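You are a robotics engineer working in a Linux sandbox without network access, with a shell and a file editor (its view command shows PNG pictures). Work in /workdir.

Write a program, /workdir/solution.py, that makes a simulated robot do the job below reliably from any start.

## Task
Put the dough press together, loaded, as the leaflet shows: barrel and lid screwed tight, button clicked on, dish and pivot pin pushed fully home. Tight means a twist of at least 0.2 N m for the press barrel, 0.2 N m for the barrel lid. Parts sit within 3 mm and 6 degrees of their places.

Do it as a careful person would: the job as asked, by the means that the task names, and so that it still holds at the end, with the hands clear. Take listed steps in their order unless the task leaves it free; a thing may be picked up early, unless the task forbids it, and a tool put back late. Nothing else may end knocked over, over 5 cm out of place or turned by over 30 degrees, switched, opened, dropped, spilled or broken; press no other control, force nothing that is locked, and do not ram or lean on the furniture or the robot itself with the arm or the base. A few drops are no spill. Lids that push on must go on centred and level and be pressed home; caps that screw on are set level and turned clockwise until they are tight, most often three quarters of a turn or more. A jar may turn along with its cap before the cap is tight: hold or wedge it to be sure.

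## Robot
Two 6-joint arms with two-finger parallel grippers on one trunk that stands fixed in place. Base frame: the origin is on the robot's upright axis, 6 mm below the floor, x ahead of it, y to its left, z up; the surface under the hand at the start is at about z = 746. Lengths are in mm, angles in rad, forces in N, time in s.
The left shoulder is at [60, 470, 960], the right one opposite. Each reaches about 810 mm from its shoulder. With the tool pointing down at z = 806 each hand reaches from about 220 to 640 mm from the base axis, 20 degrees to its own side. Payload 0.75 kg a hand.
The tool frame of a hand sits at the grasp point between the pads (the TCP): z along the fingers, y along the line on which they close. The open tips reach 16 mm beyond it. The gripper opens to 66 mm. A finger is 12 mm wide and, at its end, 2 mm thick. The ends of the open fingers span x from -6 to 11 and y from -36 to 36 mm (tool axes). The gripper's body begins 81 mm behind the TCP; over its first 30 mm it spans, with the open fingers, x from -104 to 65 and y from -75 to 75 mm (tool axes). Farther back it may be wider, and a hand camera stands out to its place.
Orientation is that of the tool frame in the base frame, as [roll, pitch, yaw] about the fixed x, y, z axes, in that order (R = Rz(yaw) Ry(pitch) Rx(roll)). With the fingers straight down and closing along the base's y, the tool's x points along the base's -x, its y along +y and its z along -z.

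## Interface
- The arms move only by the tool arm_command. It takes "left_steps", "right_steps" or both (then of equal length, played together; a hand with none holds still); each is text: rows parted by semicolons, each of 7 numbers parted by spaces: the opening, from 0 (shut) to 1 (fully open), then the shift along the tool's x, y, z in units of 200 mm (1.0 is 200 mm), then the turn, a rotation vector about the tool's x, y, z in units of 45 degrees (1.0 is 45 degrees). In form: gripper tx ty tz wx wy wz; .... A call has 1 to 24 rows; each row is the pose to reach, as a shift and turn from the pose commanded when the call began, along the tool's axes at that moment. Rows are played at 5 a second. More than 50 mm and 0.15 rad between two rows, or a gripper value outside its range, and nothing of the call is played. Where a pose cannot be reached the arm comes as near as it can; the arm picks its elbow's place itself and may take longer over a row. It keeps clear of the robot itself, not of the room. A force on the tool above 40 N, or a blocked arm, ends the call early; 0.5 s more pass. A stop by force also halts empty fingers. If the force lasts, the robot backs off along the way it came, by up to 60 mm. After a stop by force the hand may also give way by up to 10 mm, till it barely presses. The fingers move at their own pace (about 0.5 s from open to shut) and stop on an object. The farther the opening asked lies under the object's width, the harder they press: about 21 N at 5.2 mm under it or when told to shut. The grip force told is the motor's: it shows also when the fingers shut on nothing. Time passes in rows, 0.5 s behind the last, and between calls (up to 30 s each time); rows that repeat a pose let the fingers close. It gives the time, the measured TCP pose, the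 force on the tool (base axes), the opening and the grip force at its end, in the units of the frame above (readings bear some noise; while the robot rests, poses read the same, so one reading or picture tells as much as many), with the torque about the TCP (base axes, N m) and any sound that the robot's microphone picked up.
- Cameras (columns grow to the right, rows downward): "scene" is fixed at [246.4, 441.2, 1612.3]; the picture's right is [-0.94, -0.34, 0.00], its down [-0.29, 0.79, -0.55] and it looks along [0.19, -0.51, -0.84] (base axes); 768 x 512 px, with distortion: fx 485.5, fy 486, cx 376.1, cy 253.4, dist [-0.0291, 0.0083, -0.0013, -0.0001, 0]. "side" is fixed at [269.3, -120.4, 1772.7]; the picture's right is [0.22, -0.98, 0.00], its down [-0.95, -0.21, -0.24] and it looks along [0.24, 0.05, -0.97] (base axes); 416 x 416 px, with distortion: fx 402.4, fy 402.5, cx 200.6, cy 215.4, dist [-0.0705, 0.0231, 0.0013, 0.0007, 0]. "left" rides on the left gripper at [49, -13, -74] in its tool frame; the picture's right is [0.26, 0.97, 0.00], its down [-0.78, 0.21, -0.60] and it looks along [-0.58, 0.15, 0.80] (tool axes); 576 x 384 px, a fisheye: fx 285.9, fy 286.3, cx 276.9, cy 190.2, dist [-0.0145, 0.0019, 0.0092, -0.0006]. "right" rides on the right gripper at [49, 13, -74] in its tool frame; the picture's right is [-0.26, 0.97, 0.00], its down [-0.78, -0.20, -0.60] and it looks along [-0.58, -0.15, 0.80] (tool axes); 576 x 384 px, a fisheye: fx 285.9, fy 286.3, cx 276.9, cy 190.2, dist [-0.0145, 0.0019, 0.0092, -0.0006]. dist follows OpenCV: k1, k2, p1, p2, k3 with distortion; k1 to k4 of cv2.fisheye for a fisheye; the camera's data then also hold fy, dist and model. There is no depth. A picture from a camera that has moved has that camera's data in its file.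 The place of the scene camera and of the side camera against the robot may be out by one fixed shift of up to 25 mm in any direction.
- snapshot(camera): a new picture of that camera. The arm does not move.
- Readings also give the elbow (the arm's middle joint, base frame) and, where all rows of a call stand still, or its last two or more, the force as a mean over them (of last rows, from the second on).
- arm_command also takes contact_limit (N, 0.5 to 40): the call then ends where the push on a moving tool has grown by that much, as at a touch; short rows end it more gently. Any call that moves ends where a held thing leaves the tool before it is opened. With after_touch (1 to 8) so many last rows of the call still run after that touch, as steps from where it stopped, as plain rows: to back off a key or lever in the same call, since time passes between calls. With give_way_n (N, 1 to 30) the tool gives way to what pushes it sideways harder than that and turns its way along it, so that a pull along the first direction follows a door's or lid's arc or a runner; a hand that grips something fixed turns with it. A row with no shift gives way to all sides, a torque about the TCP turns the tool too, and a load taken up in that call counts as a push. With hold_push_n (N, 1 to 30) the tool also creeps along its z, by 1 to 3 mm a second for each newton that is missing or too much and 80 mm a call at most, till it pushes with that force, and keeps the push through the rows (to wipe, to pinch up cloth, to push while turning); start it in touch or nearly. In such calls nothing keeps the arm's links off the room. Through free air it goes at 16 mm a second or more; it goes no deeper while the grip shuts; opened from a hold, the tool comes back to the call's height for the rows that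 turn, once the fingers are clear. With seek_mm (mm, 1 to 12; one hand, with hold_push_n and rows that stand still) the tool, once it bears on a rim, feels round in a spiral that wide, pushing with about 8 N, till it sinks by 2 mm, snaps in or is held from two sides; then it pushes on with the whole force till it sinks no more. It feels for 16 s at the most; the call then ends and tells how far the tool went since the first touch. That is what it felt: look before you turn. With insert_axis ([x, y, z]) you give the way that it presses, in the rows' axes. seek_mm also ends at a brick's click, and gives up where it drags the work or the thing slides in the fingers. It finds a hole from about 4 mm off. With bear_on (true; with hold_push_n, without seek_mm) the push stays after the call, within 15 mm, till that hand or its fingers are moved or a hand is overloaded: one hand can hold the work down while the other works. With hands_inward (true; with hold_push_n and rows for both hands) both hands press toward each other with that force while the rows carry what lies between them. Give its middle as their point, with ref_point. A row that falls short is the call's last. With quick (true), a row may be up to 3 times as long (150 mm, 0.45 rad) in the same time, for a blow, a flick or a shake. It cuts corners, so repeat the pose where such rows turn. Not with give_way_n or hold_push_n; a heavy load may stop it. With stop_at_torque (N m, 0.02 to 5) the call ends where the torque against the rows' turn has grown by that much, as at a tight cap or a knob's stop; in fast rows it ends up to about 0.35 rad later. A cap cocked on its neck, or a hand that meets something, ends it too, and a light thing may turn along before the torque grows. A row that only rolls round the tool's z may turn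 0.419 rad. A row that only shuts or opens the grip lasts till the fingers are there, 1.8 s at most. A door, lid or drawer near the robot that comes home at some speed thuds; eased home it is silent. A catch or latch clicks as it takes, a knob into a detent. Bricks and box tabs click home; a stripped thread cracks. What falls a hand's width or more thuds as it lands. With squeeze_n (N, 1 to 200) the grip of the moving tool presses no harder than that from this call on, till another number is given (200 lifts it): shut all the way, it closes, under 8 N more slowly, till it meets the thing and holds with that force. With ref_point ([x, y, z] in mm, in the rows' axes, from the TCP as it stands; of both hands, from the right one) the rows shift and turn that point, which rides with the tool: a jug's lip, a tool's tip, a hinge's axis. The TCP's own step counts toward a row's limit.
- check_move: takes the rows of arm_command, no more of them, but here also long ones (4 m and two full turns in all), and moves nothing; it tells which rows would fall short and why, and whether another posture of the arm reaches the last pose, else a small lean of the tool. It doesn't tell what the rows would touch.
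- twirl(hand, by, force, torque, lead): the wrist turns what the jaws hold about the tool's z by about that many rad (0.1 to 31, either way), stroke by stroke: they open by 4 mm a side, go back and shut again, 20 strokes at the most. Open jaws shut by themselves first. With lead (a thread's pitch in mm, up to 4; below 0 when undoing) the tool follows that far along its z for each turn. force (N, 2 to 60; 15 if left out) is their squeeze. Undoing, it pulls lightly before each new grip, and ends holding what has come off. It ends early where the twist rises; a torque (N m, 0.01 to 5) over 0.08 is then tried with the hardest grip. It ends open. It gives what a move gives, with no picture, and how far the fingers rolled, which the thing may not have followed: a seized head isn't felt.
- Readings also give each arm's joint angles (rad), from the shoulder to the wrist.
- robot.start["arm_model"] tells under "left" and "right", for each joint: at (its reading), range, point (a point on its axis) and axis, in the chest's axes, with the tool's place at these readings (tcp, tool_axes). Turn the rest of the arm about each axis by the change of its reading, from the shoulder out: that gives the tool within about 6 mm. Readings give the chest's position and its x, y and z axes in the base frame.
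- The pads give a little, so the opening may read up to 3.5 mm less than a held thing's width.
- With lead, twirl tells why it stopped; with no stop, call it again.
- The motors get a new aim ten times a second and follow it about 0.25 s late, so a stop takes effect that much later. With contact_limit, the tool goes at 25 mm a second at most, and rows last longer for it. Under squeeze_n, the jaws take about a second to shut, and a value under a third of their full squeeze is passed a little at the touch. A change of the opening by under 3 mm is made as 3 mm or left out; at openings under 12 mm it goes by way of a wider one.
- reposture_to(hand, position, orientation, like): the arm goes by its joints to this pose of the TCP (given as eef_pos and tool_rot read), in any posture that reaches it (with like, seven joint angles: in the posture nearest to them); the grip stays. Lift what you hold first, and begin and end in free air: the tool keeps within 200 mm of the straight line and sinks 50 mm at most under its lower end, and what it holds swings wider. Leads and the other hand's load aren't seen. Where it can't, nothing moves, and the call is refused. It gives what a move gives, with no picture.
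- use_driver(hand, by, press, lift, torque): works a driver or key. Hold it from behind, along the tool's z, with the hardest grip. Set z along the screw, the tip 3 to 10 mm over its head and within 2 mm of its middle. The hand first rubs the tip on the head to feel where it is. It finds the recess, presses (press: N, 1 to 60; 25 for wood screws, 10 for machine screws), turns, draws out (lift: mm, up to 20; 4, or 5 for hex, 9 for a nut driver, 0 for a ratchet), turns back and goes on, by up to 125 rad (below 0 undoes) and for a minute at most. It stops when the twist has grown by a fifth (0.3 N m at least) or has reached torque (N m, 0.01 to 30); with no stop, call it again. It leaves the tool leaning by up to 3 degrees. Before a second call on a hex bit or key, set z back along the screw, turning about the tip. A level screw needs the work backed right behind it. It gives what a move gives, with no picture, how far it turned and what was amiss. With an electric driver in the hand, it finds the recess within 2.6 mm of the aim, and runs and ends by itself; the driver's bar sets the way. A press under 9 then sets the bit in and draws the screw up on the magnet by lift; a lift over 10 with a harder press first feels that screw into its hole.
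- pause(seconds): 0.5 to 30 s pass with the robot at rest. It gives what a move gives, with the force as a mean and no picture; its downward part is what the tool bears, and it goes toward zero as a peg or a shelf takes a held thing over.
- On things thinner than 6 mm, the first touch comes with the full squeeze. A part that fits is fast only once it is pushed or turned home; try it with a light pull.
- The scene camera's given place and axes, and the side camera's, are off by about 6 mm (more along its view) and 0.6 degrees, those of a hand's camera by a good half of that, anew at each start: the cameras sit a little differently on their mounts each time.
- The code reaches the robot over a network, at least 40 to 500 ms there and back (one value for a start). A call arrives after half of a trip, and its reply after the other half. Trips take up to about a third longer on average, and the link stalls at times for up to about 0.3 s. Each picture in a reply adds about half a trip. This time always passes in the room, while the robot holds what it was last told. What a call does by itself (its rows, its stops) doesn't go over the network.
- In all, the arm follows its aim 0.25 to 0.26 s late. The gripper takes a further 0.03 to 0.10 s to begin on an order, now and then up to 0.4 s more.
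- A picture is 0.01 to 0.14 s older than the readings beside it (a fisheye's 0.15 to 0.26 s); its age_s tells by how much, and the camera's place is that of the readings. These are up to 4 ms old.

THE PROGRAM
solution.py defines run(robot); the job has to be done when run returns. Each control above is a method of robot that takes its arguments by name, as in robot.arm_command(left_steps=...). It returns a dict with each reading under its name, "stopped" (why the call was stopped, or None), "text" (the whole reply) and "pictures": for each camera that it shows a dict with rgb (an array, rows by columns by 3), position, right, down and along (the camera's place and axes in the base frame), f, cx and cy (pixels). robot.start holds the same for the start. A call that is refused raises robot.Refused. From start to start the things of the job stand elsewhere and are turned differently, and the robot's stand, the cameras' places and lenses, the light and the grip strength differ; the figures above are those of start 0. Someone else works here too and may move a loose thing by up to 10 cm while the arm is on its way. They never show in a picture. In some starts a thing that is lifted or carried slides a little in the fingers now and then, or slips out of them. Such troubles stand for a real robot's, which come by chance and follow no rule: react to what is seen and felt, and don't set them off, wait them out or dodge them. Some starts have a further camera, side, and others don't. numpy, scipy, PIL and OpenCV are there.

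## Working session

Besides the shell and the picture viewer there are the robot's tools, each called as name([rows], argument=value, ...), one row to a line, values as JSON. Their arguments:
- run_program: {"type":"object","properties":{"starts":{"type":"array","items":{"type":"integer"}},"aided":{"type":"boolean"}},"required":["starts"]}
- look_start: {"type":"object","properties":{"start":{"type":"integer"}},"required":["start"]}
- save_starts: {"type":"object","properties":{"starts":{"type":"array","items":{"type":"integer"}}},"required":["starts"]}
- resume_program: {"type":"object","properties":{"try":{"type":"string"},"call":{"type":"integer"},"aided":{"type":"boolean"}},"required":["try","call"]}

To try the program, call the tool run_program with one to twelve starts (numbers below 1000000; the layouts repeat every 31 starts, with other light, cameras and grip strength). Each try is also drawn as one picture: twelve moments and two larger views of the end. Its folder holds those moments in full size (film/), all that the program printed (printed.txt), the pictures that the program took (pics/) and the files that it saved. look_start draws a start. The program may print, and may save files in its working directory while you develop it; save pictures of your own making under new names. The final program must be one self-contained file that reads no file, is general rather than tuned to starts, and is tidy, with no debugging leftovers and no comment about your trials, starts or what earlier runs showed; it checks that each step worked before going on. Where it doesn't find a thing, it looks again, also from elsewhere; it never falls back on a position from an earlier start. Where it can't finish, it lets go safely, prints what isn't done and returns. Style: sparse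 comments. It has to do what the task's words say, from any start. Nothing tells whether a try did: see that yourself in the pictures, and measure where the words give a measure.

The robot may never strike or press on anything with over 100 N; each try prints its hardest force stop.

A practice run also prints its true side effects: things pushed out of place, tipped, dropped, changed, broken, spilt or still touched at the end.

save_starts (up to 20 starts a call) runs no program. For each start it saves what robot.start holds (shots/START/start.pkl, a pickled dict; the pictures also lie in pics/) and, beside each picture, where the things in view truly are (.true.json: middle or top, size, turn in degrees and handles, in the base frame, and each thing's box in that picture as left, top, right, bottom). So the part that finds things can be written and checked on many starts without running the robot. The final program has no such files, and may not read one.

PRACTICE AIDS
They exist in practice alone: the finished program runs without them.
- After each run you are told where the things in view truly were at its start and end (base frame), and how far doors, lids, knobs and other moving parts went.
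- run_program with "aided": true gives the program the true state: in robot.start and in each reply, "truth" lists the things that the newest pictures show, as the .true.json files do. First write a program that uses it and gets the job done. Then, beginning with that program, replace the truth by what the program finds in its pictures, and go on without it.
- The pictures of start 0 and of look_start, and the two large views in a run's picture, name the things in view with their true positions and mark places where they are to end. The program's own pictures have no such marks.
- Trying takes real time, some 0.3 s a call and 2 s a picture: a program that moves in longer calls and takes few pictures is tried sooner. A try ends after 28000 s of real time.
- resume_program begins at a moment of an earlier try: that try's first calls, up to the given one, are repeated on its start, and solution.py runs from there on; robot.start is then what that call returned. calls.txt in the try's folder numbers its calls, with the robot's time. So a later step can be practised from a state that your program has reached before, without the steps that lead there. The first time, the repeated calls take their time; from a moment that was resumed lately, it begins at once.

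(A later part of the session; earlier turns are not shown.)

```bash
cd /workdir && cat src/g_*.py src/h_*.py src/i_*.py src/ia_*.py
```

```text
# ---------------------------------------------------------------- the things

def pinches(point, azimuths, tilts):
    """Grasps with the pads at the point, as the tool's poses in the part's frame."""
    return [aimed(point, rad(azimuth), rad(tilt)) @ inv(PAD) for azimuth in azimuths for tilt in tilts]


class Thing:
    """rests are its poses on the table, the usual one first; twins are the turns that leave it the same.

    It can be lifted by its grasps, and slid by its drags.
    """

    def __init__(self, name, shape, rests=(np.eye(4),), twins=(np.eye(4),), width=0., grasps=(), drags=(), squeeze=200):
        self.name, self.shape, self.rests, self.twins = name, shape, rests, twins
        self.width, self.grasps, self.drags, self.squeeze, self.opening = width, grasps, drags, squeeze, min(OPEN, width + 18)
        eyes = np.array([(1, 1, 1), (-1, -1, 1), (1, -1, -1), (-1, 1, -1)]) * 900.
        points = np.concatenate([edge[0] for solid in shape for eye in eyes for edge in solid.edges(eye, 12)])
        self.points = points[np.unique((points / 4).round(), axis=0, return_index=True)[1]]
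        self.middle = (points.min(0) + points.max(0)) / 2
        self.radius = norm(points - self.middle, axis=1).max()

    def gap(self, pose, points, limit=60.):
        local = (points - pose[:3, 3]) @ pose[:3, :3]
        local = local[norm(local - self.middle, axis=1) < self.radius + limit]
        return min(limit, *(solid.gap(local).min() for solid in self.shape)) if len(local) else limit

    def spins_at(self, pose):
        return self.twins is SPINS and abs(pose[2, 2]) > .9


SPINS = [rz(rad(angle)) for angle in range(0, 360, 15)]
TILTS = (0, 12, 22, 32, 42, 50, -15, -30)

# The stand's origin lies on the table under the ring, with the column towards +x.
PIVOT = shift(72.3, 0, 193.5)
STAND = Thing('stand', [
    Box('red', (-60, 105), (-75, 65), (3.7, 13), 1), Box('red', (56.8, 89.8), (-12.95, 12.95), (13, 175.4), 1),
    Box('red', (58.5, 90.1), (7, 13.4), (175.4, 205.8)), Box('red', (58.5, 90.1), (-7, -13.4), (175.4, 205.8)),
    Box('red', (81, 91.3), (-7, 7), (175.4, 204.2)), Box('red', (30, 56.8), (-10.9, 10.9), (44.7, 61)),
    Tube('red', 32, (50.3, 61.2), 20), Tube('steel', 24.35, (61.2, 69.1), 19.75),
    Box('red', (-34, -31), (-71, 42), (13, 16.5)), Box('red', (31, 34), (-71, 42), (13, 16.5)),
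    Box('red', (-31, 31), (36.8, 42.3), (13, 21.5)),
    *(Placed(Holes(3.7), PIVOT @ shift(y=-13.4 * side) @ rx(side * np.pi / 2)) for side in (-1, 1))])

DISH_RIMS = [Rim('white', (27.6, 56.6), 7.9, 17, 1, 0), Rim('white', (24.9, 53.9), 5.2, 17, -1, 0),
             Rim('grey', (26.3, 55.3), 6.9, 1, 1, -1)]
DISH = Thing('dish', DISH_RIMS + [Hull(np.concatenate([edge[0] for rim in DISH_RIMS[::2] for edge in rim.edges(None, 6)]))],
             twins=SPINS[::12], width=55, grasps=pinches((0, -40, 11), (90, 270), (0, 12, 22, 32, -15, -30)))
DIE = Thing('die', [Tube('grey', 23.8, (3.8, 14.4), bevel=.6), Tube('grey', 19, (0, 3.8)),
                    Placed(Holes(1.15, np.concatenate([circle(max(1, 6 * i), 5.75 * i) for i in range(4)])), shift(z=14.4))],
            twins=SPINS, width=47.6, grasps=pinches((0, 0, 10.5), [0], TILTS))
BARREL_GRASPS = pinches((0, 0, 8), [0], (-35, -45, -55, -65, 35, 45, 55)) + pinches((0, 0, 28), [0], TILTS[:4])
BARREL = Thing('barrel', [Tube('gold', 28.45, (-38, 38), 25.1, .5)],
               [shift(z=28.7) @ ry(np.pi / 2), shift(z=38), shift(z=38) @ rx(np.pi)], SPINS, 57,
               BARREL_GRASPS + [rx(np.pi) @ grasp for grasp in BARREL_GRASPS],
               [grasp for z in (-26, 0, 26) for grasp in pinches((0, 0, z), [0], (-30, -45, -60, -75, -90, -105, -120, -135, -150))])
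DOUGH = Thing('dough', [Tube('green', 21.7, (4.5, 36.2)), Tube('green', 17.6, (36.2, 40.2)), Tube('green', 17.6, (0, 4.5))],
              twins=SPINS, width=43.4, grasps=pinches((0, 0, 33), [0], TILTS), squeeze=4)
PLUNGER = Thing('plunger', [Tube('white', 24.7, (0, 7.2), bevel=.6), Tube('grey', 6, (7.2, 57), bevel=1.5)],
                twins=SPINS, width=12, grasps=pinches((0, 0, 36), [0], TILTS))
LID = Thing('lid', [Tube('gold', 28.8, (5.2, 19), 6.6, 1), Tube('gold', 24, (0, 5.2), 6.6)],
            twins=SPINS, width=57.2, grasps=pinches((0, 0, 14), [0], TILTS))
BUTTON = Thing('button', [Tube('black', 13.85, (0, 16.3), bevel=.8)],
               twins=SPINS, width=27.7, grasps=pinches((0, 0, 10), [0], TILTS))
LEVER_HOLE = shift(88.2)
LEVER = Thing('lever', [Box('red', (-24.2, 96.2), (-6.1, 6.1), (-7.85, 7.85), .6), Ball('black', 13.95, (-81.5, 0, 0)),
                        Placed(Tube('grey', 5.5, (-69, -24.2)), ry(np.pi / 2)),
                        *(Placed(Holes(3.45), LEVER_HOLE @ shift(y=-6.1 * side) @ rx(side * np.pi / 2)) for side in (-1, 1))],
              [shift(z=11) @ ry(rad(2.2))], width=12.2, grasps=pinches((12, 0, 1), (0, 180), TILTS + (-42,)),
              drags=[grasp for x in (-15, 45, 76) for grasp in pinches((x, 0, 2), (0, 180), TILTS)])
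PIN = Thing('pin', placed([Tube('black', 9.75, (-25.5, -8.4), bevel=.8), Tube('grey', 3, (-8.4, 25.6), bevel=1)], ry(np.pi / 2)),
            [shift(z=9.75)], [rx(rad(angle)) for angle in (0, -12, 12, -24, 24)], 19.5, pinches((-17, 0, 0), (0, 180), TILTS))
CRADLE = Thing('cradle', [Box('wood', (-32.4, 27.8), (-25.2, 25.2), (0, 3)),
                          *(Box('wood', (7.9, 21.7), (3.4 * side, 25.2 * side), (3, 15.4)) for side in (-1, 1))])
IN_CRADLE, ON_SAUCER = shift(z=14.4), shift(z=5)
SAUCER = Thing('saucer', [Tube('white', 45, (9, 13), 36), Tube('white', 36, (0, 5))])
LEAFLET = Thing('leaflet', [Placed(Box('white', (0, 3), (-210, 210), (0, 280)), ry(rad(20)))])
HAND = Thing('hand', [Box('none', *ends) for ends in PALM] + finger_solids(30))
# ---------------------------------------------------------------- the workplace and moving about in it

TABLE = 746.
PLATFORM = Box('none', (-300, 179), (-700, 700), (0, 838))


class Bench:
    """Where things are: loose ones in the base frame, fitted ones in the stand's."""

    def __init__(self, robot):
        self.robot, self.loose, self.fitted, self.ground = robot, {}, {}, None
        self.arms = self.left, self.right = [Arm(robot, side) for side in ('left', 'right')]
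        self.left.partner, self.right.partner = self.right, self.left
        self.calibration = Calibration(self.arms, shift(2000, 0, TABLE))

    @property
    def stand(self):
        return self.calibration.stand()

    @property
    def table(self):
        return self.calibration.state[34]

    @property
    def press(self):
        """The stand's shape with the large parts that are fitted to it."""
        return STAND.shape + [solid for thing in (BARREL, LID) if thing in self.fitted for solid in placed(thing.shape, self.fitted[thing])]

    def poses(self, without=()):
        stand = self.stand
        poses = {STAND: stand, **self.loose, **{thing: stand @ pose for thing, pose in self.fitted.items()}}
        return {thing: pose for thing, pose in poses.items() if thing not in without}

    def supposing(self, stand, without=()):
        """A copy for planning, with the stand elsewhere."""
        other = copy.copy(self)
        other.calibration, other.loose = Calibration(self.arms, stand), self.poses([STAND, *self.fitted, *without])
        return other

    def clearance(self, arm, q, opening, poses, touched=(), floor=None, tips=True):
        """The least gap between the arm and the things; the fingers may come close to the touched ones."""
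        tool, chain = arm.tool(q), arm.links(q)
        fingers, palm = place(tool, finger_points(opening, tips)), place(tool, PALM_POINTS)
        forearm = np.linspace(chain[2][:3, 3], chain[3][:3, 3], 10)
        gaps = [palm[:, 2].min() - self.table - 12, PLATFORM.gap(palm).min() + 5, PLATFORM.gap(fingers).min() + 12]
        if floor is not None:
            if arm.held:
                fingers = np.r_[fingers, place(tool @ arm.hold, arm.held.points)]
            gaps.append(fingers[:, 2].min() - self.table - floor)
        for thing, pose in poses.items():
            gaps.append(thing.gap(pose, palm if thing in touched else np.r_[palm, fingers], 30))
            if thing.radius > 90:
                gaps.append(thing.gap(pose, forearm, 70) - 35)
        return min(gaps)

    def route(self, arm, goal):
        """Joint vectors to pass on the way to the goal, as low as keeps clear of everything."""
        poses = {**self.poses(), HAND: arm.partner.tool()}

        def room(q):
            return self.clearance(arm, q, max(arm.width, arm.opening), poses, floor=15)

        def raised(q, up, back, side):
            return np.clip(q + [side, -up - back, 1.7 * back, 0, up - .7 * back, 0], np.r_[LOWEST[:4], .25, -3], HIGHEST)

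        need = min(14, room(arm.q) - 1.5, room(goal) - 1.5)
        lifts = [(0, 0, 0), (.1, 0, 0), (.2, 0, 0), (.35, 0, 0), (.1, .3, 0), (.3, .3, 0), (.5, .2, 0)]
        lifts += [(up, back, side) for up, back in ((.03, 0), (.12, .1), (.25, .2)) for side in (-.15, .15)]
        starts, ends = ([raised(q, *lift) for lift in lifts] for q in (arm.q, goal))

        def free(a, b):
            samples = np.linspace(a, b, 2 + int(abs(b - a) @ [40, 40, 25, 14, 14, 8]))
            return all(room(q) > need for first in range(4) for q in samples[first::4])

        leave, arrive = functools.cache(lambda i: free(arm.q, starts[i])), functools.cache(lambda i: free(ends[i], goal))
        for i, j in sorted(itertools.product(range(len(lifts)), repeat=2), key=lambda pair: np.abs([lifts[k] for k in pair]).sum()):
            if leave(i) and arrive(j) and free(starts[i], ends[j]):
                return [starts[i]] * (i > 0) + [ends[j]] * (j > 0) + [goal]
        raise Blocked(f'no free way for the {arm.side} arm')

    def travel(self, arm, pose, alone=True):
        goal = arm.solve(pose)
        if goal is None:
            raise Trouble(f'a pose is beyond the {arm.side} arm')
        if alone:
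            self.park(arm.partner)
        if arm.adrift:
            arm.restart(arm.q + arm.lag(arm.q, np.zeros(6)))
        *corners, goal = self.route(arm, goal)
        before = ([arm.q] + corners)[-1]
        ease = (before - goal) * min(.5, .1 / (abs(before - goal) * [2, 2, 2, 1, 1, .5] + 1e-6).max())
        arm.free = True
        arm.follow([q for q in corners for _ in range(2)] + [goal + ease, goal + ease / 3, goal], learn=.2)
        note('travel', arm.side, pose[:3, 3], 'q', goal, 'vias', len(corners), 'miss', arm.tool()[:3, 3] - pose[:3, 3], 'w', arm.width, sound(arm.reply))  #D

    def park(self, arm):
        """Swings the arm out to its own side."""
        if arm.q[0] * arm.sign > .25:
            self.travel(arm, aimed((380, -440 * arm.sign, self.table + 230), 0, rad(10)), alone=False)
# ---------------------------------------------------------------- measuring with the hand cameras

class View:
    """A new picture from an arm's camera."""

    def __init__(self, bench, arm):
        self.bench, self.arm, self.q = bench, arm, arm.q
        self.picture = Picture(bench.robot.snapshot(camera=arm.side)['pictures'][arm.side])
        self.hand = [(finger_solids(arm.width), inv(arm.mount))]
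        self.fits = []  #D
        LOG.append(('snap', arm.side, CALLS[0], dict(self.picture.data), arm.q, arm.width, arm.mount, self.camera, self.fits, dict(TRUTH)))  #D

    @property
    def camera(self):
        return self.arm.camera(self.q)

    def blockers(self, without):
        arm, back = self.arm, inv(self.camera)
        held = [(arm.held.shape, inv(arm.mount) @ arm.hold)] if arm.held else []
        return self.hand + held + [(thing.shape, back @ pose) for thing, pose in self.bench.poses(without).items()]

    def find(self, shape, pose, spread, basis=np.eye(4), without=(), wide=True):
        """Fits the shape near a pose; the fit's world is where it was found."""
        guess = Guess(shape, inv(self.camera) @ pose, spread, basis, self.blockers(without))
        fit = search(self.picture, guess) if wide else Fit(self.picture, guess)
        fit.world = self.camera @ fit.pose
        self.fits.append(record(fit))  #D
        note('  fit', [t.name for t in without][:1], 'score', fit.score, 'n', fit.count, 'moved', fit.world[:3, 3] - pose[:3, 3], deg(untwist(fit.world @ inv(pose))[3:]))  #D
        return fit

    def find_press(self, spread, wide=True):
        """Fits the stand together with what is fitted to it."""
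        return self.find(self.bench.press, self.bench.stand, spread, shift(20, 0, 60), [STAND, *{BARREL, LID} & set(self.bench.fitted)], wide)

    def find_held(self):
        """Measures how the held thing sits in the fingers; it is taken to have slid only where that fits clearly better."""
        arm = self.arm
        fit, wide = (search(self.picture, Guess(arm.held.shape, inv(arm.mount) @ arm.hold, spread, inv(arm.hold) @ PAD, self.hand))
                     for spread in ((2.5, .7, 2.5, 1, 1, 1), (6, .7, 6, 3, 12, 3)))
        change = untwist(inv(PAD) @ arm.mount @ fit.pose @ inv(arm.hold) @ PAD)  #D
        other = untwist(inv(PAD) @ arm.mount @ wide.pose @ inv(arm.hold) @ PAD)  #D
        note('  held', arm.held.name, 'score', fit.score, fit.merit, 'n', fit.count, 'moved', change[:3], deg(change[3:]), 'wide', wide.score, wide.merit, other[:3], deg(other[3:]))  #D
        if wide.merit > fit.merit + .04:
            fit = wide
        self.fits.append(record(fit))  #D
        if fit.score > .45:
            arm.hold = arm.mount @ fit.pose


def gazing(arm, point, azimuth, tilt, distance, roll=0.):
    """A tool pose from which the camera sees the point beyond the fingertips."""
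    tool = aimed((0, 0, 0), arm.bearing(point) + rad(azimuth), rad(tilt), rad(roll))
    return frame(tool, point - place(tool @ arm.mount @ rx(rad(15)), UP * distance))


def view_from(bench, arm, pose, room=20):
    """Takes a picture from the tool pose, if the arm can get there."""
    q = arm.solve(pose)
    if q is None or bench.clearance(arm, q, OPEN, bench.poses(), floor=30) < room:
        return None
    arm.opening = OPEN
    try:
        bench.travel(arm, pose)
    except Blocked:
        return None
    return View(bench, arm)


def views_of(bench, point, gazes, arms):
    for arm, gaze in itertools.product(arms, gazes):
        view = view_from(bench, arm, gazing(arm, point, *gaze))
        if view:
            yield view


STAND_GAZES = ((0, 45, 300, 0), (35, 40, 280, 0), (-35, 40, 280, 0), (0, 15, 330, 60), (0, 20, 330, -60),
               (20, 55, 280, -40), (-20, 55, 280, 40), (0, 30, 380, 30), (0, 40, 380, -30))


def measure_stand(bench, arms, count, spread=20):
    """Looks at the stand from several sides; this also calibrates the arm. Gives up after three misses."""
    taken = []
    for view in views_of(bench, place(bench.stand, (25, 0, 70)), STAND_GAZES, arms):
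        fit = view.find_press(np.array([1, 1, 1, .25, .25, .4]) * (spread if sum(taken) < 2 else 6))
        taken.append(fit.score > .55 and bench.calibration.update(view.arm, fit))
        note('  calibration', getattr(bench.calibration, 'surprise', 0.), view.arm.errors, bench.calibration.state[32:])  #D
        if sum(taken) == count or len(taken) - sum(taken) == 3:
            break
    return sum(taken) >= min(count, 3) and taken[-1]


def find_near(view, thing, pose, spread, wide=True):
    """Fits a thing that lies within some spreads of the pose."""
    shape = thing.shape + (placed(PIN.shape, IN_CRADLE) if thing is CRADLE else [])
    turning = 25 if thing is DIE else .1 if thing.spins_at(pose) else spread * min(2, 100 / thing.radius)
    fit = view.find(shape, pose, (spread, spread, 2, .4, .4, turning), frame(pose.T, 0), [thing] + [PIN] * (thing is CRADLE), wide)
    fit.world = frame(rz(heading(fit.world @ inv(pose))) @ pose, fit.world[:3, 3])
    return fit
# ---------------------------------------------------------------- finding things on the table

def disc(tint, radius, z):
    return Rim(tint, (radius, radius), radius, z)


# What each thing shows from above as it lies on the table, in the order in which they are sought.
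MARKS = {STAND: [Placed(Rim('red', (82.5, 70), 1, 10), shift(22.5, -5))],
         LEAFLET: [Wire('white', (0, -210, 0), (0, 210, 0), (-1, 0, 0)),
                   *(Wire('white', (30, 210 * side, 100), (45, 210 * side, 100), (0, side, 0)) for side in (-1, 1))],
         BARREL: [Rim('gold', (40, 30), 6, 28)], LID: [disc('gold', 29, 12)],
         DOUGH: [disc('green', 23, 25)],
         LEVER: [Placed(Rim('red', (60, 8), 1, 10), shift(36)), Placed(disc('black', 15, 12), shift(-81.5))],
         CRADLE: [Placed(Rim('wood', (30, 25), 1, 4), shift(-2))],
         DISH: [Rim('white', (29, 58), 9, 16), Rim('white', (23, 52), 4, 16, -1)], DIE: [disc('dotted', 19.5, 14)],
         PLUNGER: [disc('white', 24.7, 5)], BUTTON: [disc('black', 15, 8)], PIN: [Placed(disc('black', 11, 10), shift(-17))]}
HEADINGS = [rz(rad(angle)) for angle in range(0, 360, 5)]


class Survey:
    """Edges from several views, laid on level planes over the table, where the things' marks can be matched."""
    PITCH = 2.5
    GRID = np.stack(np.mgrid[150:800:PITCH, -520:580:PITCH, :1], -1)[:, :, 0]

    def __init__(self, views, table, covers=()):
        self.views, self.table, self.fields, self.weights = views, table, {}, []
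        for view in views:
            back = inv(view.camera)
            rays = place(back, self.GRID[::4, ::4] + UP * (table + 10))
            blockers = view.hand + [(shape, back @ pose) for shape, pose in covers]
            shown = view.picture.inside(view.picture.project(rays))
            shown[shown] = ~hidden(rays[shown], blockers, -2)
            self.weights.append(cv2.resize(shown * (350 / norm(rays, axis=-1)) ** 3, self.GRID.shape[1::-1]))

    def field(self, kind, height):
        """The mean outward direction of the tint's edges, as complex numbers."""
        if (kind, height) not in self.fields:
            total, points = 0, self.GRID + UP * (self.table + height)
            for view, weight in zip(self.views, self.weights):
                pixels = view.picture.project(place(inv(view.camera), points)).astype(np.float32)
                tint = cv2.remap(view.picture.tint(kind), pixels, None, cv2.INTER_LINEAR, borderMode=cv2.BORDER_REPLICATE)
                slope = np.stack(np.gradient(cv2.GaussianBlur(tint, (0, 0), 1)), -1) @ [-1, -1j]
                total = total + weight * slope / (abs(slope) + .05)
            self.fields[kind, height] = total / (sum(self.weights) + .3)
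        return self.fields[kind, height]

    def match(self, marks):
        total, count = 0, 0
        for mark in marks:
            points, _, away = (np.concatenate(column) for column in zip(*mark.edges(UP, self.PITCH)))
            cells = (points[:, :2] / self.PITCH).round().astype(int)
            pattern = np.zeros(2 * abs(cells).max(0) + 1, np.complex64)
            np.add.at(pattern, tuple((abs(cells).max(0) - cells).T), away[:, :2] @ [1, -1j])
            total, count = total + fftconvolve(self.field(mark.tint, points[0, 2]), pattern, 'same').real, count + len(points)
        return total / count

    def proposals(self, thing, spins, allowed, count):
        """The likeliest places on the table."""
        scores = np.array([self.match(placed(MARKS[thing], spin)) for spin in spins])
        best = scores.max(0) * allowed
        for _ in range(count):
            i, j = np.unravel_index(best.argmax(), best.shape)
            yield shift(*self.GRID[i, j] + UP * self.table) @ spins[scores[:, i, j].argmax()]
            best[norm(self.GRID - self.GRID[i, j], axis=-1) < 25] = -1

    def judge(self, thing, pose):
        """Fits the thing in the views that show the pose best; gives their joint merit and score, and the pose found."""
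        def showing(view):
            seen = inv(view.camera) @ pose
            return Outline(view.picture, thing.shape, seen, view.blockers([thing]), 8).share ** 2 / norm(seen[:3, 3])

        first, *others = sorted(self.views, key=showing, reverse=True)[:3]
        fits = [find_near(first, thing, pose, 7)]
        fits += [find_near(view, thing, fits[0].world, 2, thing is DIE) for view in others]
        return *np.average([(fit.merit, fit.score) for fit in fits], 0, [1 + len(fit.outline.points) for fit in fits]), fits[0].world


def footprint_gap(thing, pose, points):
    """How far the points lie from the thing, seen from above."""
    planes = ConvexHull(place(pose, thing.points)[:, :2]).equations
    return (points[..., :2] @ planes[:, :2].T + planes[:, 2]).max(-1)


def find_stand(bench):
    """Seeks the stand from high above, wherever it may be."""
    for (x, y, azimuth), arm in itertools.product(((300, 150, 35), (330, 300, 35), (330, 300, 0), (270, 250, 70)), bench.arms):
        bench.travel(arm, aimed((x, -arm.sign * y, bench.table + 295), arm.sign * rad(azimuth), rad(5)))
        view, middle = View(bench, arm), MARKS[STAND][0].at
        fit = max((view.find(bench.press, pose @ middle @ spin @ inv(middle), (10, 10, 15, 3, 3, 5), middle, list(bench.poses()))
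                   for pose in Survey([view], bench.table).proposals(STAND, HEADINGS[:36], True, 2) for spin in SPINS[::6]),
                  key=lambda fit: fit.merit)
        if fit.score > .65 and fit.count > 400:
            return fit.world
    raise Trouble('the stand is not to be seen')


def candidates(bench, survey, thing):
    """Poses in which the thing may lie, away from the things that are known."""
    allowed = np.min([footprint_gap(*each, survey.GRID) for each in bench.poses([SAUCER] * (thing is DOUGH)).items()], 0) > 6
    if thing is LEAFLET:
        return list(survey.proposals(thing, HEADINGS[-5:] + HEADINGS[:6], abs(survey.GRID[..., 1] - bench.stand[1, 3]) < 320, 6))
    spins = SPINS[:1] if thing.spins_at(thing.rests[0]) else {LEVER: HEADINGS, PIN: SPINS[::2], CRADLE: SPINS[:6]}.get(thing, HEADINGS[:36:2])
    rests = {CRADLE: SPINS[::6], DOUGH: [ON_SAUCER]}.get(thing, thing.rests[:2])
    return [pose @ rest for pose in survey.proposals(thing, spins, allowed, 2 if len(rests) > 1 else 4) for rest in rests]


def look_closely(bench, thing, pose):
    arms = sorted(bench.arms, key=lambda arm: norm(arm.shoulder - pose[:3, 3]))
    gazes = [(azimuth, tilt, distance) for distance in (180, 240) for tilt in (5, 20, 35) for azimuth in (0, -30, 30)]
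    for view in itertools.islice(views_of(bench, place(pose, thing.middle), gazes, arms), 2):
        fit = find_near(view, thing, pose, 7)
        if fit.score > .6 and fit.count > 25:
            return fit.world


def locate(bench, survey, thing):
    """Checks the thing's last known place, else seeks it; a doubtful find gets a closer look."""
    known = bench.loose.pop(thing, bench.loose[CRADLE] @ IN_CRADLE if thing is PIN else None)
    finds = [] if known is None else [survey.judge(thing, known)]
    if not finds or finds[0][1] < .7:
        finds += [survey.judge(thing, pose) for pose in candidates(bench, survey, thing)]
    for merit, score, pose in sorted(finds, key=lambda find: -find[0])[:4]:
        note('LOCATE', thing.name, pose[:2, 3], 'merit', merit, 'score', score, 'others', np.sort([f[0] for f in finds if norm(f[2] - pose) > 12])[::-1][:2])  #D
        if score < .7 and thing is not LEAFLET:
            pose = look_closely(bench, thing, pose)
        if pose is not None:
            bench.loose[thing] = pose
            return
    raise Trouble(f'the {thing.name} is not to be seen')


def look_around(bench):
    """Finds every loose thing, and the part of the table that is known to bear things."""
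    views = []
    for arm in sorted(bench.arms, key=lambda arm: -arm.q[0] * arm.sign):
        for x, y, tilt in ((560, 0, 18), (320, 0, 0), (320, 170, -5), (560, 170, 8), (560, 340, 8), (320, 340, -5)):
            point = np.array([x, -arm.sign * y, bench.table])
            views.append(view_from(bench, arm, gazing(arm, point, -deg(arm.bearing(point)) * y / 400, tilt, 360)))
    survey = Survey([view for view in views if view], bench.table, [(bench.press, bench.stand)])
    for thing in MARKS:
        if thing is not STAND and thing not in bench.fitted:
            locate(bench, survey, thing)
        if thing is DOUGH and SAUCER not in bench.loose:
            bench.loose[SAUCER] = bench.loose[DOUGH] @ inv(ON_SAUCER)
    if bench.ground is None:
        bench.ground = ground_of(bench)


def ground_of(bench):
    axes = rz(heading(bench.loose[LEAFLET]))
    points = np.concatenate([place(inv(axes) @ pose, thing.points) for thing, pose in bench.poses().items()])
    return Placed(Box('none', *zip(points.min(0)[:2], points.max(0)[:2]), (-9999, 9999)), axes)
```

```bash
cd /workdir && cat src/j_*.py src/k_*.py src/l_*.py src/y_*.py
```

```text
# ---------------------------------------------------------------- picking up and setting down

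HOVER = 45


def above(tool, height=HOVER):
    """The tool pose raised along its pads."""
    return shift(*unit(UP - tool[:3, 1] * tool[2, 1]) * height) @ tool


def strain(arm, tool):
    """How awkward the pose is for the arm; infinite without a margin to its limits."""
    q = arm.solve(tool)
    if q is None or q[2] < .58 or q[4] < .28 or abs(q[5]) > 2.85:
        return np.inf
    over = np.maximum([.95 - q[2], .6 - q[4], abs(q[3]) - .8, abs(q[5]) - 2.3], 0)
    return lean(tool[:3, 2], -UP) ** 2 + 8 * tool[2, 1] ** 2 + over ** 2 @ [6, 5, 1, 2] + .05 * abs(q[5])


def best_tool(bench, arm, thing, grasp, poses, way=None):
    """The cheapest tool pose for the grasp, with the thing in any of the poses; way gives further poses to pass."""
    obstacles, options, best = bench.poses([thing]), [], (np.inf, None)
    for pose in poses:
        tool = pose @ grasp
        if tool[2, 2] < -.4 and abs(tool[2, 1]) < .55 and norm(tool[:3, 3] - 200 * tool[:3, 2] - arm.shoulder) < 605:
            tools = [tool] + (way(tool) if way else [above(tool)])
            options.append((max(strain(arm, each) for each in tools), tools, pose))
    for cost, tools, pose in sorted(options, key=lambda option: option[0]):
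        if cost >= best[0]:
            break
        touched = [thing, *bench.fitted] + {DOUGH: [SAUCER], PIN: [CRADLE]}.get(thing, [])
        gap = min(bench.clearance(arm, arm.solve(each), thing.opening, {**obstacles, thing: pose}, touched, tips=not way) for each in tools)
        cost += 2 * max(1 - gap / 16, 0) ** 2
        if gap > 3 and cost < best[0]:
            best = cost, tools[0]
    return best


def grips(bench, thing, pose):
    """All ways to take the thing at the pose, as cost, arm, grasp and tool pose."""
    found = []
    for arm, (grasp, extra) in itertools.product(bench.arms, thing.grasps):
        cost, tool = best_tool(bench, arm, thing, grasp, [pose @ twin for twin in thing.twins])
        if tool is not None:
            found.append((cost + extra, arm, grasp, tool))
    return sorted(found, key=lambda grip: grip[0])


def pick(bench, thing, arm, grasp, tool):
    """Looks closely, grips and lifts."""
    planned = bench.loose[thing]
    arm.opening = OPEN
    bench.travel(arm, above(tool))
    if not find_loose(View(bench, arm), thing):
        raise Trouble(f'the {thing.name} is not where it was')
    pose = bench.loose[thing]
    tool = (shift(*pose[:3, 3] - planned[:3, 3]) if thing.twins is SPINS else pose @ inv(planned)) @ tool
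    arm.opening = thing.opening
    arm.glide(above(tool, HOVER - 8), 4, .6)
    arm.glide(above(tool, 8), 8, .6)
    arm.glide(tool, 4, .1)
    arm.grip(0, thing.squeeze)
    if abs(arm.width - thing.width) > (10 if thing is DOUGH else 5):
        release(bench, arm, thing)
        raise Trouble(f'the grip missed the {thing.name}')
    arm.held, arm.hold, arm.grasp = thing, inv(grasp), grasp
    if thing is DIE:
        arm.hold = arm.hold @ rz(heading(inv(tool @ arm.hold) @ pose))
    del bench.loose[thing]
    arm.glide(above(tool), 10, .5)
    View(bench, arm).find_held()


def release(bench, arm, thing, height=HOVER):
    """Eases off, opens and draws back."""
    arm.relax()
    arm.grip(min(OPEN, max(thing.opening, arm.width + 8)))
    arm.held = None
    for reach in (height, .6 * height, .3 * height):
        if arm.solve(above(arm.tool(), reach)) is not None:
            return arm.glide(above(arm.tool(), reach), 10, .3)


def footprint_gap(thing, pose, points):
    """How far the points lie from the thing, seen from above."""
    planes = ConvexHull(place(pose, thing.points)[:, :2]).equations
    return (points[..., :2] @ planes[:, :2].T + planes[:, 2]).max(-1)


def free_spots(bench, thing, rest, zones):
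    """Poses on the table, with the room around each, where the thing keeps clear of the others and of the zones."""
    grid = np.array(list(itertools.product(range(250, 620, 15), range(-300, 400, 15), [bench.table])))
    spots = []
    for spin in SPINS[::2] if thing.radius > 50 else SPINS[:1]:
        corners = place(spin @ rest, thing.points)
        points = grid[:, None] + corners[np.unique((corners[:, :2] / 10).round(), axis=0, return_index=True)[1]]
        room = np.min([footprint_gap(*each, points).min(1) for each in [*bench.poses([thing, STAND]).items(), *zones]], axis=0)
        inside = (points[..., :2] @ bench.ground[:, :2].T + bench.ground[:, 2]).max((1, 2)) < 10
        spots += [(shift(*middle) @ spin @ rest, gap) for middle, gap in zip(grid[inside], room[inside]) if gap > 14]
    return spots


def set_aside(bench, thing, zones, towards, useful=None):
    """Moves a thing to a free spot near a point, from which it can be taken up again."""
    rest = shift(z=38) if thing is BARREL else thing.rest
    spots = free_spots(bench, thing, rest, zones)
    spots.sort(key=lambda spot: norm(spot[0][:2, 3] - towards) + 5 * max(38 - spot[1], 0))
    takes, tried = grips(bench, thing, bench.loose[thing]), []
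    for spot, _ in spots:
        if len(tried) > 150 or any(norm(spot[:3, 3] - each[:3, 3]) < 28 and np.allclose(spot[:3, :3], each[:3, :3]) for each in tried):
            continue
        tried.append(spot)
        plans = []
        for cost, arm, grasp, tool in takes[:10]:
            more, goal = best_tool(bench, arm, thing, grasp, [spot @ twin for twin in thing.twins])
            if goal is not None:
                plans.append((cost + more, arm, grasp, tool, goal))
        if plans and any(useful is None or useful(*grip[1:3]) for grip in grips(bench, thing, spot)):
            _, arm, grasp, tool, goal = min(plans, key=lambda plan: plan[0])
            note('ASIDE', thing.name, arm.side, tool[:3, 3], '->', spot[:3, 3], 'tried', len(tried))  #D
            pick(bench, thing, arm, grasp, tool)
            return set_down(bench, arm, goal @ inv(grasp))
    raise Trouble(f'no place to move the {thing.name} to')


def carrying(arm, pose):
    """The tool pose that brings the held thing to the pose."""
    return pose @ rz(heading(arm.grasp @ arm.hold) if len(arm.held.twins) >= len(SPINS) else 0) @ inv(arm.hold)


def set_down(bench, arm, pose):
    thing = arm.held
    tool = carrying(arm, pose)
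    bench.travel(arm, shift(z=HOVER) @ tool)
    arm.glide(shift(z=8) @ tool, 10, .6)
    for depth in (3, 6, 9):
        if arm.glide(shift(z=-depth) @ tool, 3)[2] > 1.5:
            break
    bench.loose[thing] = pose
    release(bench, arm, thing)
# ---------------------------------------------------------------- bringing the stand within reach of both hands
# It is too heavy to lift: shut fingers tow it by its ring, or turn it by a push near a corner.

WORK_PLACE = np.array([390., 35., -75.])
BALANCE, FOOT_SPREAD = np.array([33., -3, 0]), 80.
LANE = Thing('dish lane', [Box('none', (-30, 30), (-140, -75), (0, 20))])
FINGERTIPS = Thing('fingertips', [Tube('none', 18, (0, 20))])
COLUMN = Thing('column', STAND.shape[1:5])
# Points on the base's sides, and the inward direction there.
PUSH_POINTS = [((x, y, 0), (0, -np.sign(y), 0)) for x in (-44, 89) for y in (-75, 65)]
PUSH_POINTS += [((x, y, 0), (-np.sign(x), 0, 0)) for x in (-60, 105) for y in (-59, 49)]


class Stroke:
    """The stand's poses during one push, with the fingertips' place at each."""

    def __init__(self, poses, tips):
        self.poses, self.tips = poses, np.array(tips)
        self.zones = [(STAND, pose) for pose in poses[:2:-2] + poses[-1:]] + [(FINGERTIPS, shift(*tip)) for tip in tips[::3]]

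    def hand(self, bench, without=()):
        """The cost, the arm and the tool's attitude that suit the stroke best."""
        options, obstacles = [], bench.poses(without)
        checks = np.linspace(0, len(self.poses) - 1, 4).astype(int)
        ways = unit(self.tips[[1, -1]] - self.tips[[0, -2]])
        for arm, azimuth, tilt, roll in itertools.product(bench.arms, range(-90, 91, 22), (2, 14, 24, 34, 45), (0, -45, 45)):
            attitude = aimed((0, 0, 0), arm.bearing(self.tips[0]) + rad(azimuth), rad(tilt), rad(roll)) @ shift(-3.6, 0, -16)
            tools = [shift(*self.tips[i] + UP * up) @ attitude for i in (0, -1) for up in (0, HOVER)]
            if all(norm(place(tool, -200 * UP) - arm.shoulder) < 605 for tool in tools):
                dragging = np.maximum(.2 - ways @ attitude[:3, 2], 0).max()
                options.append((max(strain(arm, tool) for tool in tools) + 12 * dragging ** 2, arm, attitude))
        for cost, arm, attitude in sorted(options, key=lambda option: option[0]):
            path = [arm.solve(shift(*tip) @ attitude) for tip in self.tips] if cost < 8 else [None]
            if all(q is not None for q in path) and all(bench.clearance(
                    arm, path[i], 0, {**obstacles, STAND: self.poses[i], COLUMN: self.poses[i]}, [STAND]) > 11 for i in checks):
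                return cost, arm, attitude
        return np.inf, None, None


def tow(stand, goal):
    count = 1 + int(norm(goal - stand[:2, 3]) / 8)
    step, poses = np.r_[goal - stand[:2, 3], 0] / count, [stand]
    for _ in range(count):
        lever = -poses[-1][:3, :3] @ BALANCE
        poses.append(shift(*step) @ poses[-1] @ rz(np.cross(lever, step)[2] / (FOOT_SPREAD ** 2 + lever @ lever)))
    tips = [pose[:3, 3] + 49 * UP for pose in poses]
    return Stroke(poses[:1] + poses, tips + [tips[-1] + 9 * unit(step)])


def shove(stand, point, inward, angle):
    centre = shift(*BALANCE + np.cross(UP, inward) * FOOT_SPREAD ** 2 / np.cross(point - BALANCE, inward)[2])
    poses = [stand @ centre @ rz(part) @ inv(centre) for part in np.linspace(0, angle, 2 + int(abs(angle) / .05))]
    return Stroke(poses[:1] + poses, [place(pose, point - np.array(inward) * gap + 6 * UP)
                                      for pose, gap in zip(poses[:1] + poses, [18] + [4] * len(poses))])


def in_the_way(bench, zones, margin):
    return [thing for thing, pose in bench.poses([STAND]).items()
            if min(footprint_gap(*zone, place(pose, thing.points)).min() for zone in zones) < margin]


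def work_place(bench):
    return shift(*WORK_PLACE[:2], bench.table) @ rz(rad(WORK_PLACE[2]))


def turn_left_over(bench, stand):
    """By how much the stand would still have to turn after being towed to the work place."""
    goal = work_place(bench)
    return wrap(heading(goal) - heading(tow(stand, goal[:2, 3]).poses[-1]))


def next_stroke(bench):
    stand, goal, options = bench.stand, work_place(bench), []
    needed, middle = turn_left_over(bench, stand), place(goal, BALANCE) + (25, 0, 0)
    for aside in (0, 14, -14):
        if abs(needed) < rad(10):
            options.append((abs(aside) / 20, tow(stand, goal[:2, 3] + (0, aside))))
        elif norm(place(stand, BALANCE) - middle - (0, 3 * aside, 0)) > 35:
            options.append((4.5 + abs(aside) / 20, tow(stand, (middle - stand[:3, :3] @ BALANCE)[:2] + (0, 3 * aside))))
    for (point, inward), most in itertools.product(PUSH_POINTS, sorted({min(abs(needed), rad(most)) for most in (20, 35, 55)})):
        if np.cross(point - BALANCE, inward)[2] * needed > 0 and abs(needed) > rad(6):
            stroke = shove(stand, point, inward, np.sign(needed) * most)
            astray = norm(place(stroke.poses[-1], BALANCE) - middle)
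            options.append((1 + astray / 50 + 3 * min(abs(needed) - most, 1 - most) + 9 * (abs(needed) < rad(10)), stroke))
    best = (np.inf,)
    for cost, stroke in sorted(options, key=lambda option: option[0]):
        near = in_the_way(bench, stroke.zones, 18)
        movable = [thing for thing in near if thing.grasps and thing not in (DOUGH, PIN)]
        corners = np.concatenate([place(pose, STAND.points) for pose in stroke.poses[:0:-3]])
        cost += .5 * len(movable) + 2 * (len(near) - len(movable)) + max(place(goal, STAND.points)[:, 0].min() - 8 - corners[:, 0].min(), 0) / 3
        cost += 20 * len(set(in_the_way(bench, stroke.zones, 4)) - set(movable))
        if cost < best[0]:
            best = min(best, (cost + stroke.hand(bench, movable)[0] / 2, stroke, movable), key=lambda option: option[0])
    if best[0] == np.inf:
        raise Trouble('no way to move the stand')
    note('STROKE', 'tow' if best[1].tips[0][2] > bench.table + 30 else 'shove', round(deg(needed)), 'cost', best[0], best[1].poses[-1][:2, 3], deg(heading(best[1].poses[-1])))  #D
    return best[1:]


def make_stroke(bench, stroke):
    _, arm, attitude = stroke.hand(bench)
    if arm is None:
        return
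    tools = [shift(*tip) @ attitude for tip in stroke.tips]
    note('hand', arm.side, attitude[:3, 2])  #D
    arm.opening = OPEN / 2
    bench.travel(arm, shift(z=HOVER) @ tools[0])
    fit = View(bench, arm).find_press((4, 4, 3, .5, .5, 2))
    if fit.score < .4:
        raise Trouble('the stand is not where it was')
    arm.opening = 0
    arm.glide(shift(z=25) @ tools[0], 5, .6)
    arm.glide(tools[0], 6)
    tell(STAND)  #D
    try:
        for part in np.array_split(tools, 1 + len(tools) // 6):
            arm.follow([arm.solve(tool) for tool in part])
            note('pushed', arm.tool()[:3, 3] - part[-1][:3, 3], arm.force, arm.moment, (arm.aim - arm.q) * 1000)  #D
            tell(STAND)  #D
    finally:
        done = norm(np.array(tools)[:, :3, 3] - arm.tool()[:3, 3], axis=1).argmin()
        bench.calibration.disturb(15, .3, stroke.poses[done] @ inv(stroke.poses[0]))
        arm.relax()
        back = shift(*4 * unit(stroke.tips[-2] - stroke.tips[-1])) @ arm.tool()
        arm.glide(back)
        arm.glide(shift(z=HOVER) @ back, 12, .3)
    tell(STAND)  #D
    if not measure_stand(bench, arm, 1):
        raise Trouble('the stand is not where it was put')


def place_stand(bench):
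    goal = work_place(bench)
    for _ in range(14):
        miss = np.r_[(bench.stand - goal)[:2, 3], deg(heading(inv(goal) @ bench.stand))]
        if (abs(miss) < [14, 22, 11]).all():
            return
        stroke, movable = next_stroke(bench)
        angles = np.linspace(0, -turn_left_over(bench, stroke.poses[-1]), 6)
        later = [(STAND, goal @ shift(*BALANCE) @ rz(angle) @ shift(*-BALANCE)) for angle in angles] + [(LANE, goal)]
        for thing in movable:
            zones = stroke.zones + later + tow(stroke.poses[-1], goal[:2, 3]).zones + [(STAND, bench.stand)]
            set_aside(bench, thing, zones, bench.loose[thing][:2, 3])
        make_stroke(bench, stroke)
    raise Trouble('the stand did not come to its place')
# ---------------------------------------------------------------- the steps of the leaflet

SEATS = {DISH: shift(0, -19.8, 13), DIE: shift(z=65.3), BARREL: shift(z=99.2), DOUGH: shift(z=79.7), PLUNGER: shift(z=119.7),
         LID: shift(z=130.3), BUTTON: shift(z=169.3), LEVER: PIVOT @ inv(LEVER_HOLE), PIN: PIVOT @ rz(np.pi / 2) @ shift(-5)}


def fetch(bench, thing, way):
    """Picks the thing up with a grasp that suits its seat, setting it aside first if there is none.

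    Gives the arm and the seat, turned as suits that arm. way gives the tool poses that lead to the seated one.
    """
    seats, known = [bench.stand @ SEATS[thing] @ twin for twin in thing.twins], {}

    def placing(arm, grasp):
        key = arm, grasp.tobytes()
        if key not in known:
            known[key] = best_tool(bench, arm, thing, grasp, seats, way)
        return known[key]

    for _ in range(3):
        plans = [(cost + 2 * placing(arm, grasp)[0], arm, grasp, tool) for cost, arm, grasp, tool in grips(bench, thing, bench.loose[thing])]
        cost, arm, grasp, tool = min(plans, key=lambda plan: plan[0], default=[np.inf] * 4)
        if cost < np.inf:
            note('FETCH', thing.name, arm.side, 'tilt', deg(np.arctan2(grasp[2, 0], -grasp[2, 2])), 'cost', cost)  #D
            pick(bench, thing, arm, grasp, tool)
            return arm, inv(bench.stand) @ placing(arm, grasp)[1] @ inv(grasp)
        set_aside(bench, thing, [(STAND, bench.stand), (LANE, bench.stand)], (340, 0), lambda *grip: placing(*grip)[0] < np.inf)
    raise Trouble(f'no way to bring the {thing.name} to its place')


def sight(bench, arm, wide=True):
    """Measures the held thing and the press in one picture; gives the stand's pose as this arm must take it here."""
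    view = View(bench, arm)
    view.find_held()
    fit = view.find_press((1.5, 1.5, 1.5, .35, .35, .35), wide)
    return fit.world if fit.score > .4 else bench.stand


def line_up(bench, arm, seat, entry):
    """Brings the held thing to rest just over where it first meets the press; gives the seated tool pose."""
    bench.travel(arm, shift(z=entry + 30) @ carrying(arm, bench.stand @ seat))
    arm.glide(shift(z=entry + 14) @ carrying(arm, bench.stand @ seat), 6, .6)
    for height in (9, 4):
        tool = carrying(arm, sight(bench, arm) @ seat)
        arm.glide(shift(z=entry + height) @ tool, 2, .6)
    arm.glide(shift(z=entry + 2) @ tool, 2, .6)
    return tool


FEELERS = np.concatenate([np.zeros((1, 3)), circle(5, 1.6)[[0, 2, 4, 1, 3]], circle(7, 3)[[0, 3, 6, 2, 5, 1, 4]]])


def feed(arm, tool, way, tip, enough, feelers=FEELERS):
    """Advances the held thing along the way till it is enough mm short of the tool pose; where it catches, it tries beside."""
    tip, across = place(arm.hold, tip), swing(UP, way)

    def offset():
        miss = place(arm.tool(), tip) - place(tool, tip)
        return -miss @ way, miss - (miss @ way) * way

    deepest, aside, trim, feelers = offset()[0], np.zeros(3), np.zeros(3), list(feelers)
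    while deepest > enough:
        arm.glide(shift(*aside + trim - way * max(deepest - 6, enough - 5)) @ tool, 2)
        short, beside = offset()
        note('feed', short, beside, aside); tell(arm.held)  #D
        if short > max(deepest - 1.5, enough):
            if not feelers:
                return False
            trim = np.clip(trim + .6 * (aside - beside), -2.5, 2.5)
            aside = place(across, feelers.pop(0))
            arm.glide(shift(*aside + trim - way * (short + 3)) @ tool, 3)
        deepest = min(deepest, short)
    return True


def from_above(entry):
    return lambda tool: [shift(z=entry + 30) @ tool]
import pickle, time
LOG = []
np.set_printoptions(precision=2, suppress=True, linewidth=200)
OUT = []
TRUTH = {}


def save_log():
    pictures = [l for l in LOG if l[0] == 'snap']
    for l in pictures:
        if not isinstance(l[3]['rgb'], bytes):
            l[3]['rgb'] = cv2.imencode('.jpg', l[3]['rgb'], [cv2.IMWRITE_JPEG_QUALITY, 97, cv2.IMWRITE_JPEG_SAMPLING_FACTOR, 0x111111])[1].tobytes()
    pickle.dump(LOG, open('log.pkl', 'wb'))


def sound(reply):
    return ' '.join(l for l in reply['text'].split('\n') if not l.startswith(('left', 'right', 'chest', 't:', 'stops so')))


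def note(*words):
    if OUT:
        print(CALLS[0], *(f'{w:.2f}' if isinstance(w, float) else w for w in words), file=OUT[0], flush=True)


CALLS = [0]


class Counting:
    def __init__(self, robot):
        self.robot, self.start, self.Refused = robot, robot.start, robot.Refused
        self.keep(robot.start)
        OUT.append(open('out.txt', 'w'))

    def keep(self, reply):
        TRUTH.update({t['name']: t for t in reply.get('truth', [])})
        return reply

    def __getattr__(self, name):
        def call(**words):
            CALLS[0] += 1
            return self.keep(getattr(self.robot, name)(**words))
        return call


def record(fit):
    o = fit.outline
    good = (abs(fit.miss) < 1.2) & (fit.trust > .08) if hasattr(fit, 'miss') and len(fit.miss) == len(o.pixels) else np.zeros(len(o.pixels), bool)
    return dict(pixels=o.pixels.astype(np.float32), crease=o.kind == 'crease', good=good, pose=fit.pose, score=fit.score)


NAMES = {STAND: 'dough press stand', DISH: 'catch dish', DIE: 'noodle die', BARREL: 'press barrel', DOUGH: 'dough roll', PLUNGER: 'plunger', LID: 'barrel lid',
         BUTTON: 'thrust button', LEVER: 'press lever', PIN: 'pivot pin', CRADLE: 'pin cradle', SAUCER: 'dough saucer', LEAFLET: 'leaflet'}


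def true_poses(truth):
    z = truth['dough press stand']['foot_top_z'][0]
    out = {}
    for thing, name in NAMES.items():
        t = truth.get('pivot pin' if thing is CRADLE else name)
        if t:
            ground = shift(*t['centre'][:2], z) @ rz(rad(t['yaw']))
            extra = {STAND: shift(-22.5, 5), PIN: rz(np.pi / 2), CRADLE: rz(np.pi / 2), DOUGH: shift(z=5), LEAFLET: rz(np.pi / 2) @ shift(-96)}.get(thing, np.eye(4))
            out[thing] = ground @ extra @ (IN_CRADLE if thing is PIN else thing.rests[0])
    return out


def tell(*things):
    if 'dough press stand' in TRUTH:
        S = true_poses(TRUTH)[STAND]
        for thing in [t for t in things if NAMES[t] in TRUTH]:
            t = TRUTH[NAMES[thing]]
            if thing is STAND:
                note('TRUE stand', S[:3, 3], t['yaw'], 'tilt', t['tilt'])
            else:
                note('TRUE', thing.name, place(inv(S), t['centre']).round(1), 'yaw', round(deg(wrap(rad(t['yaw']) - heading(S)))), 'tilt', t['tilt'], np.array(t['foot_top_z']) - S[2, 3])
```

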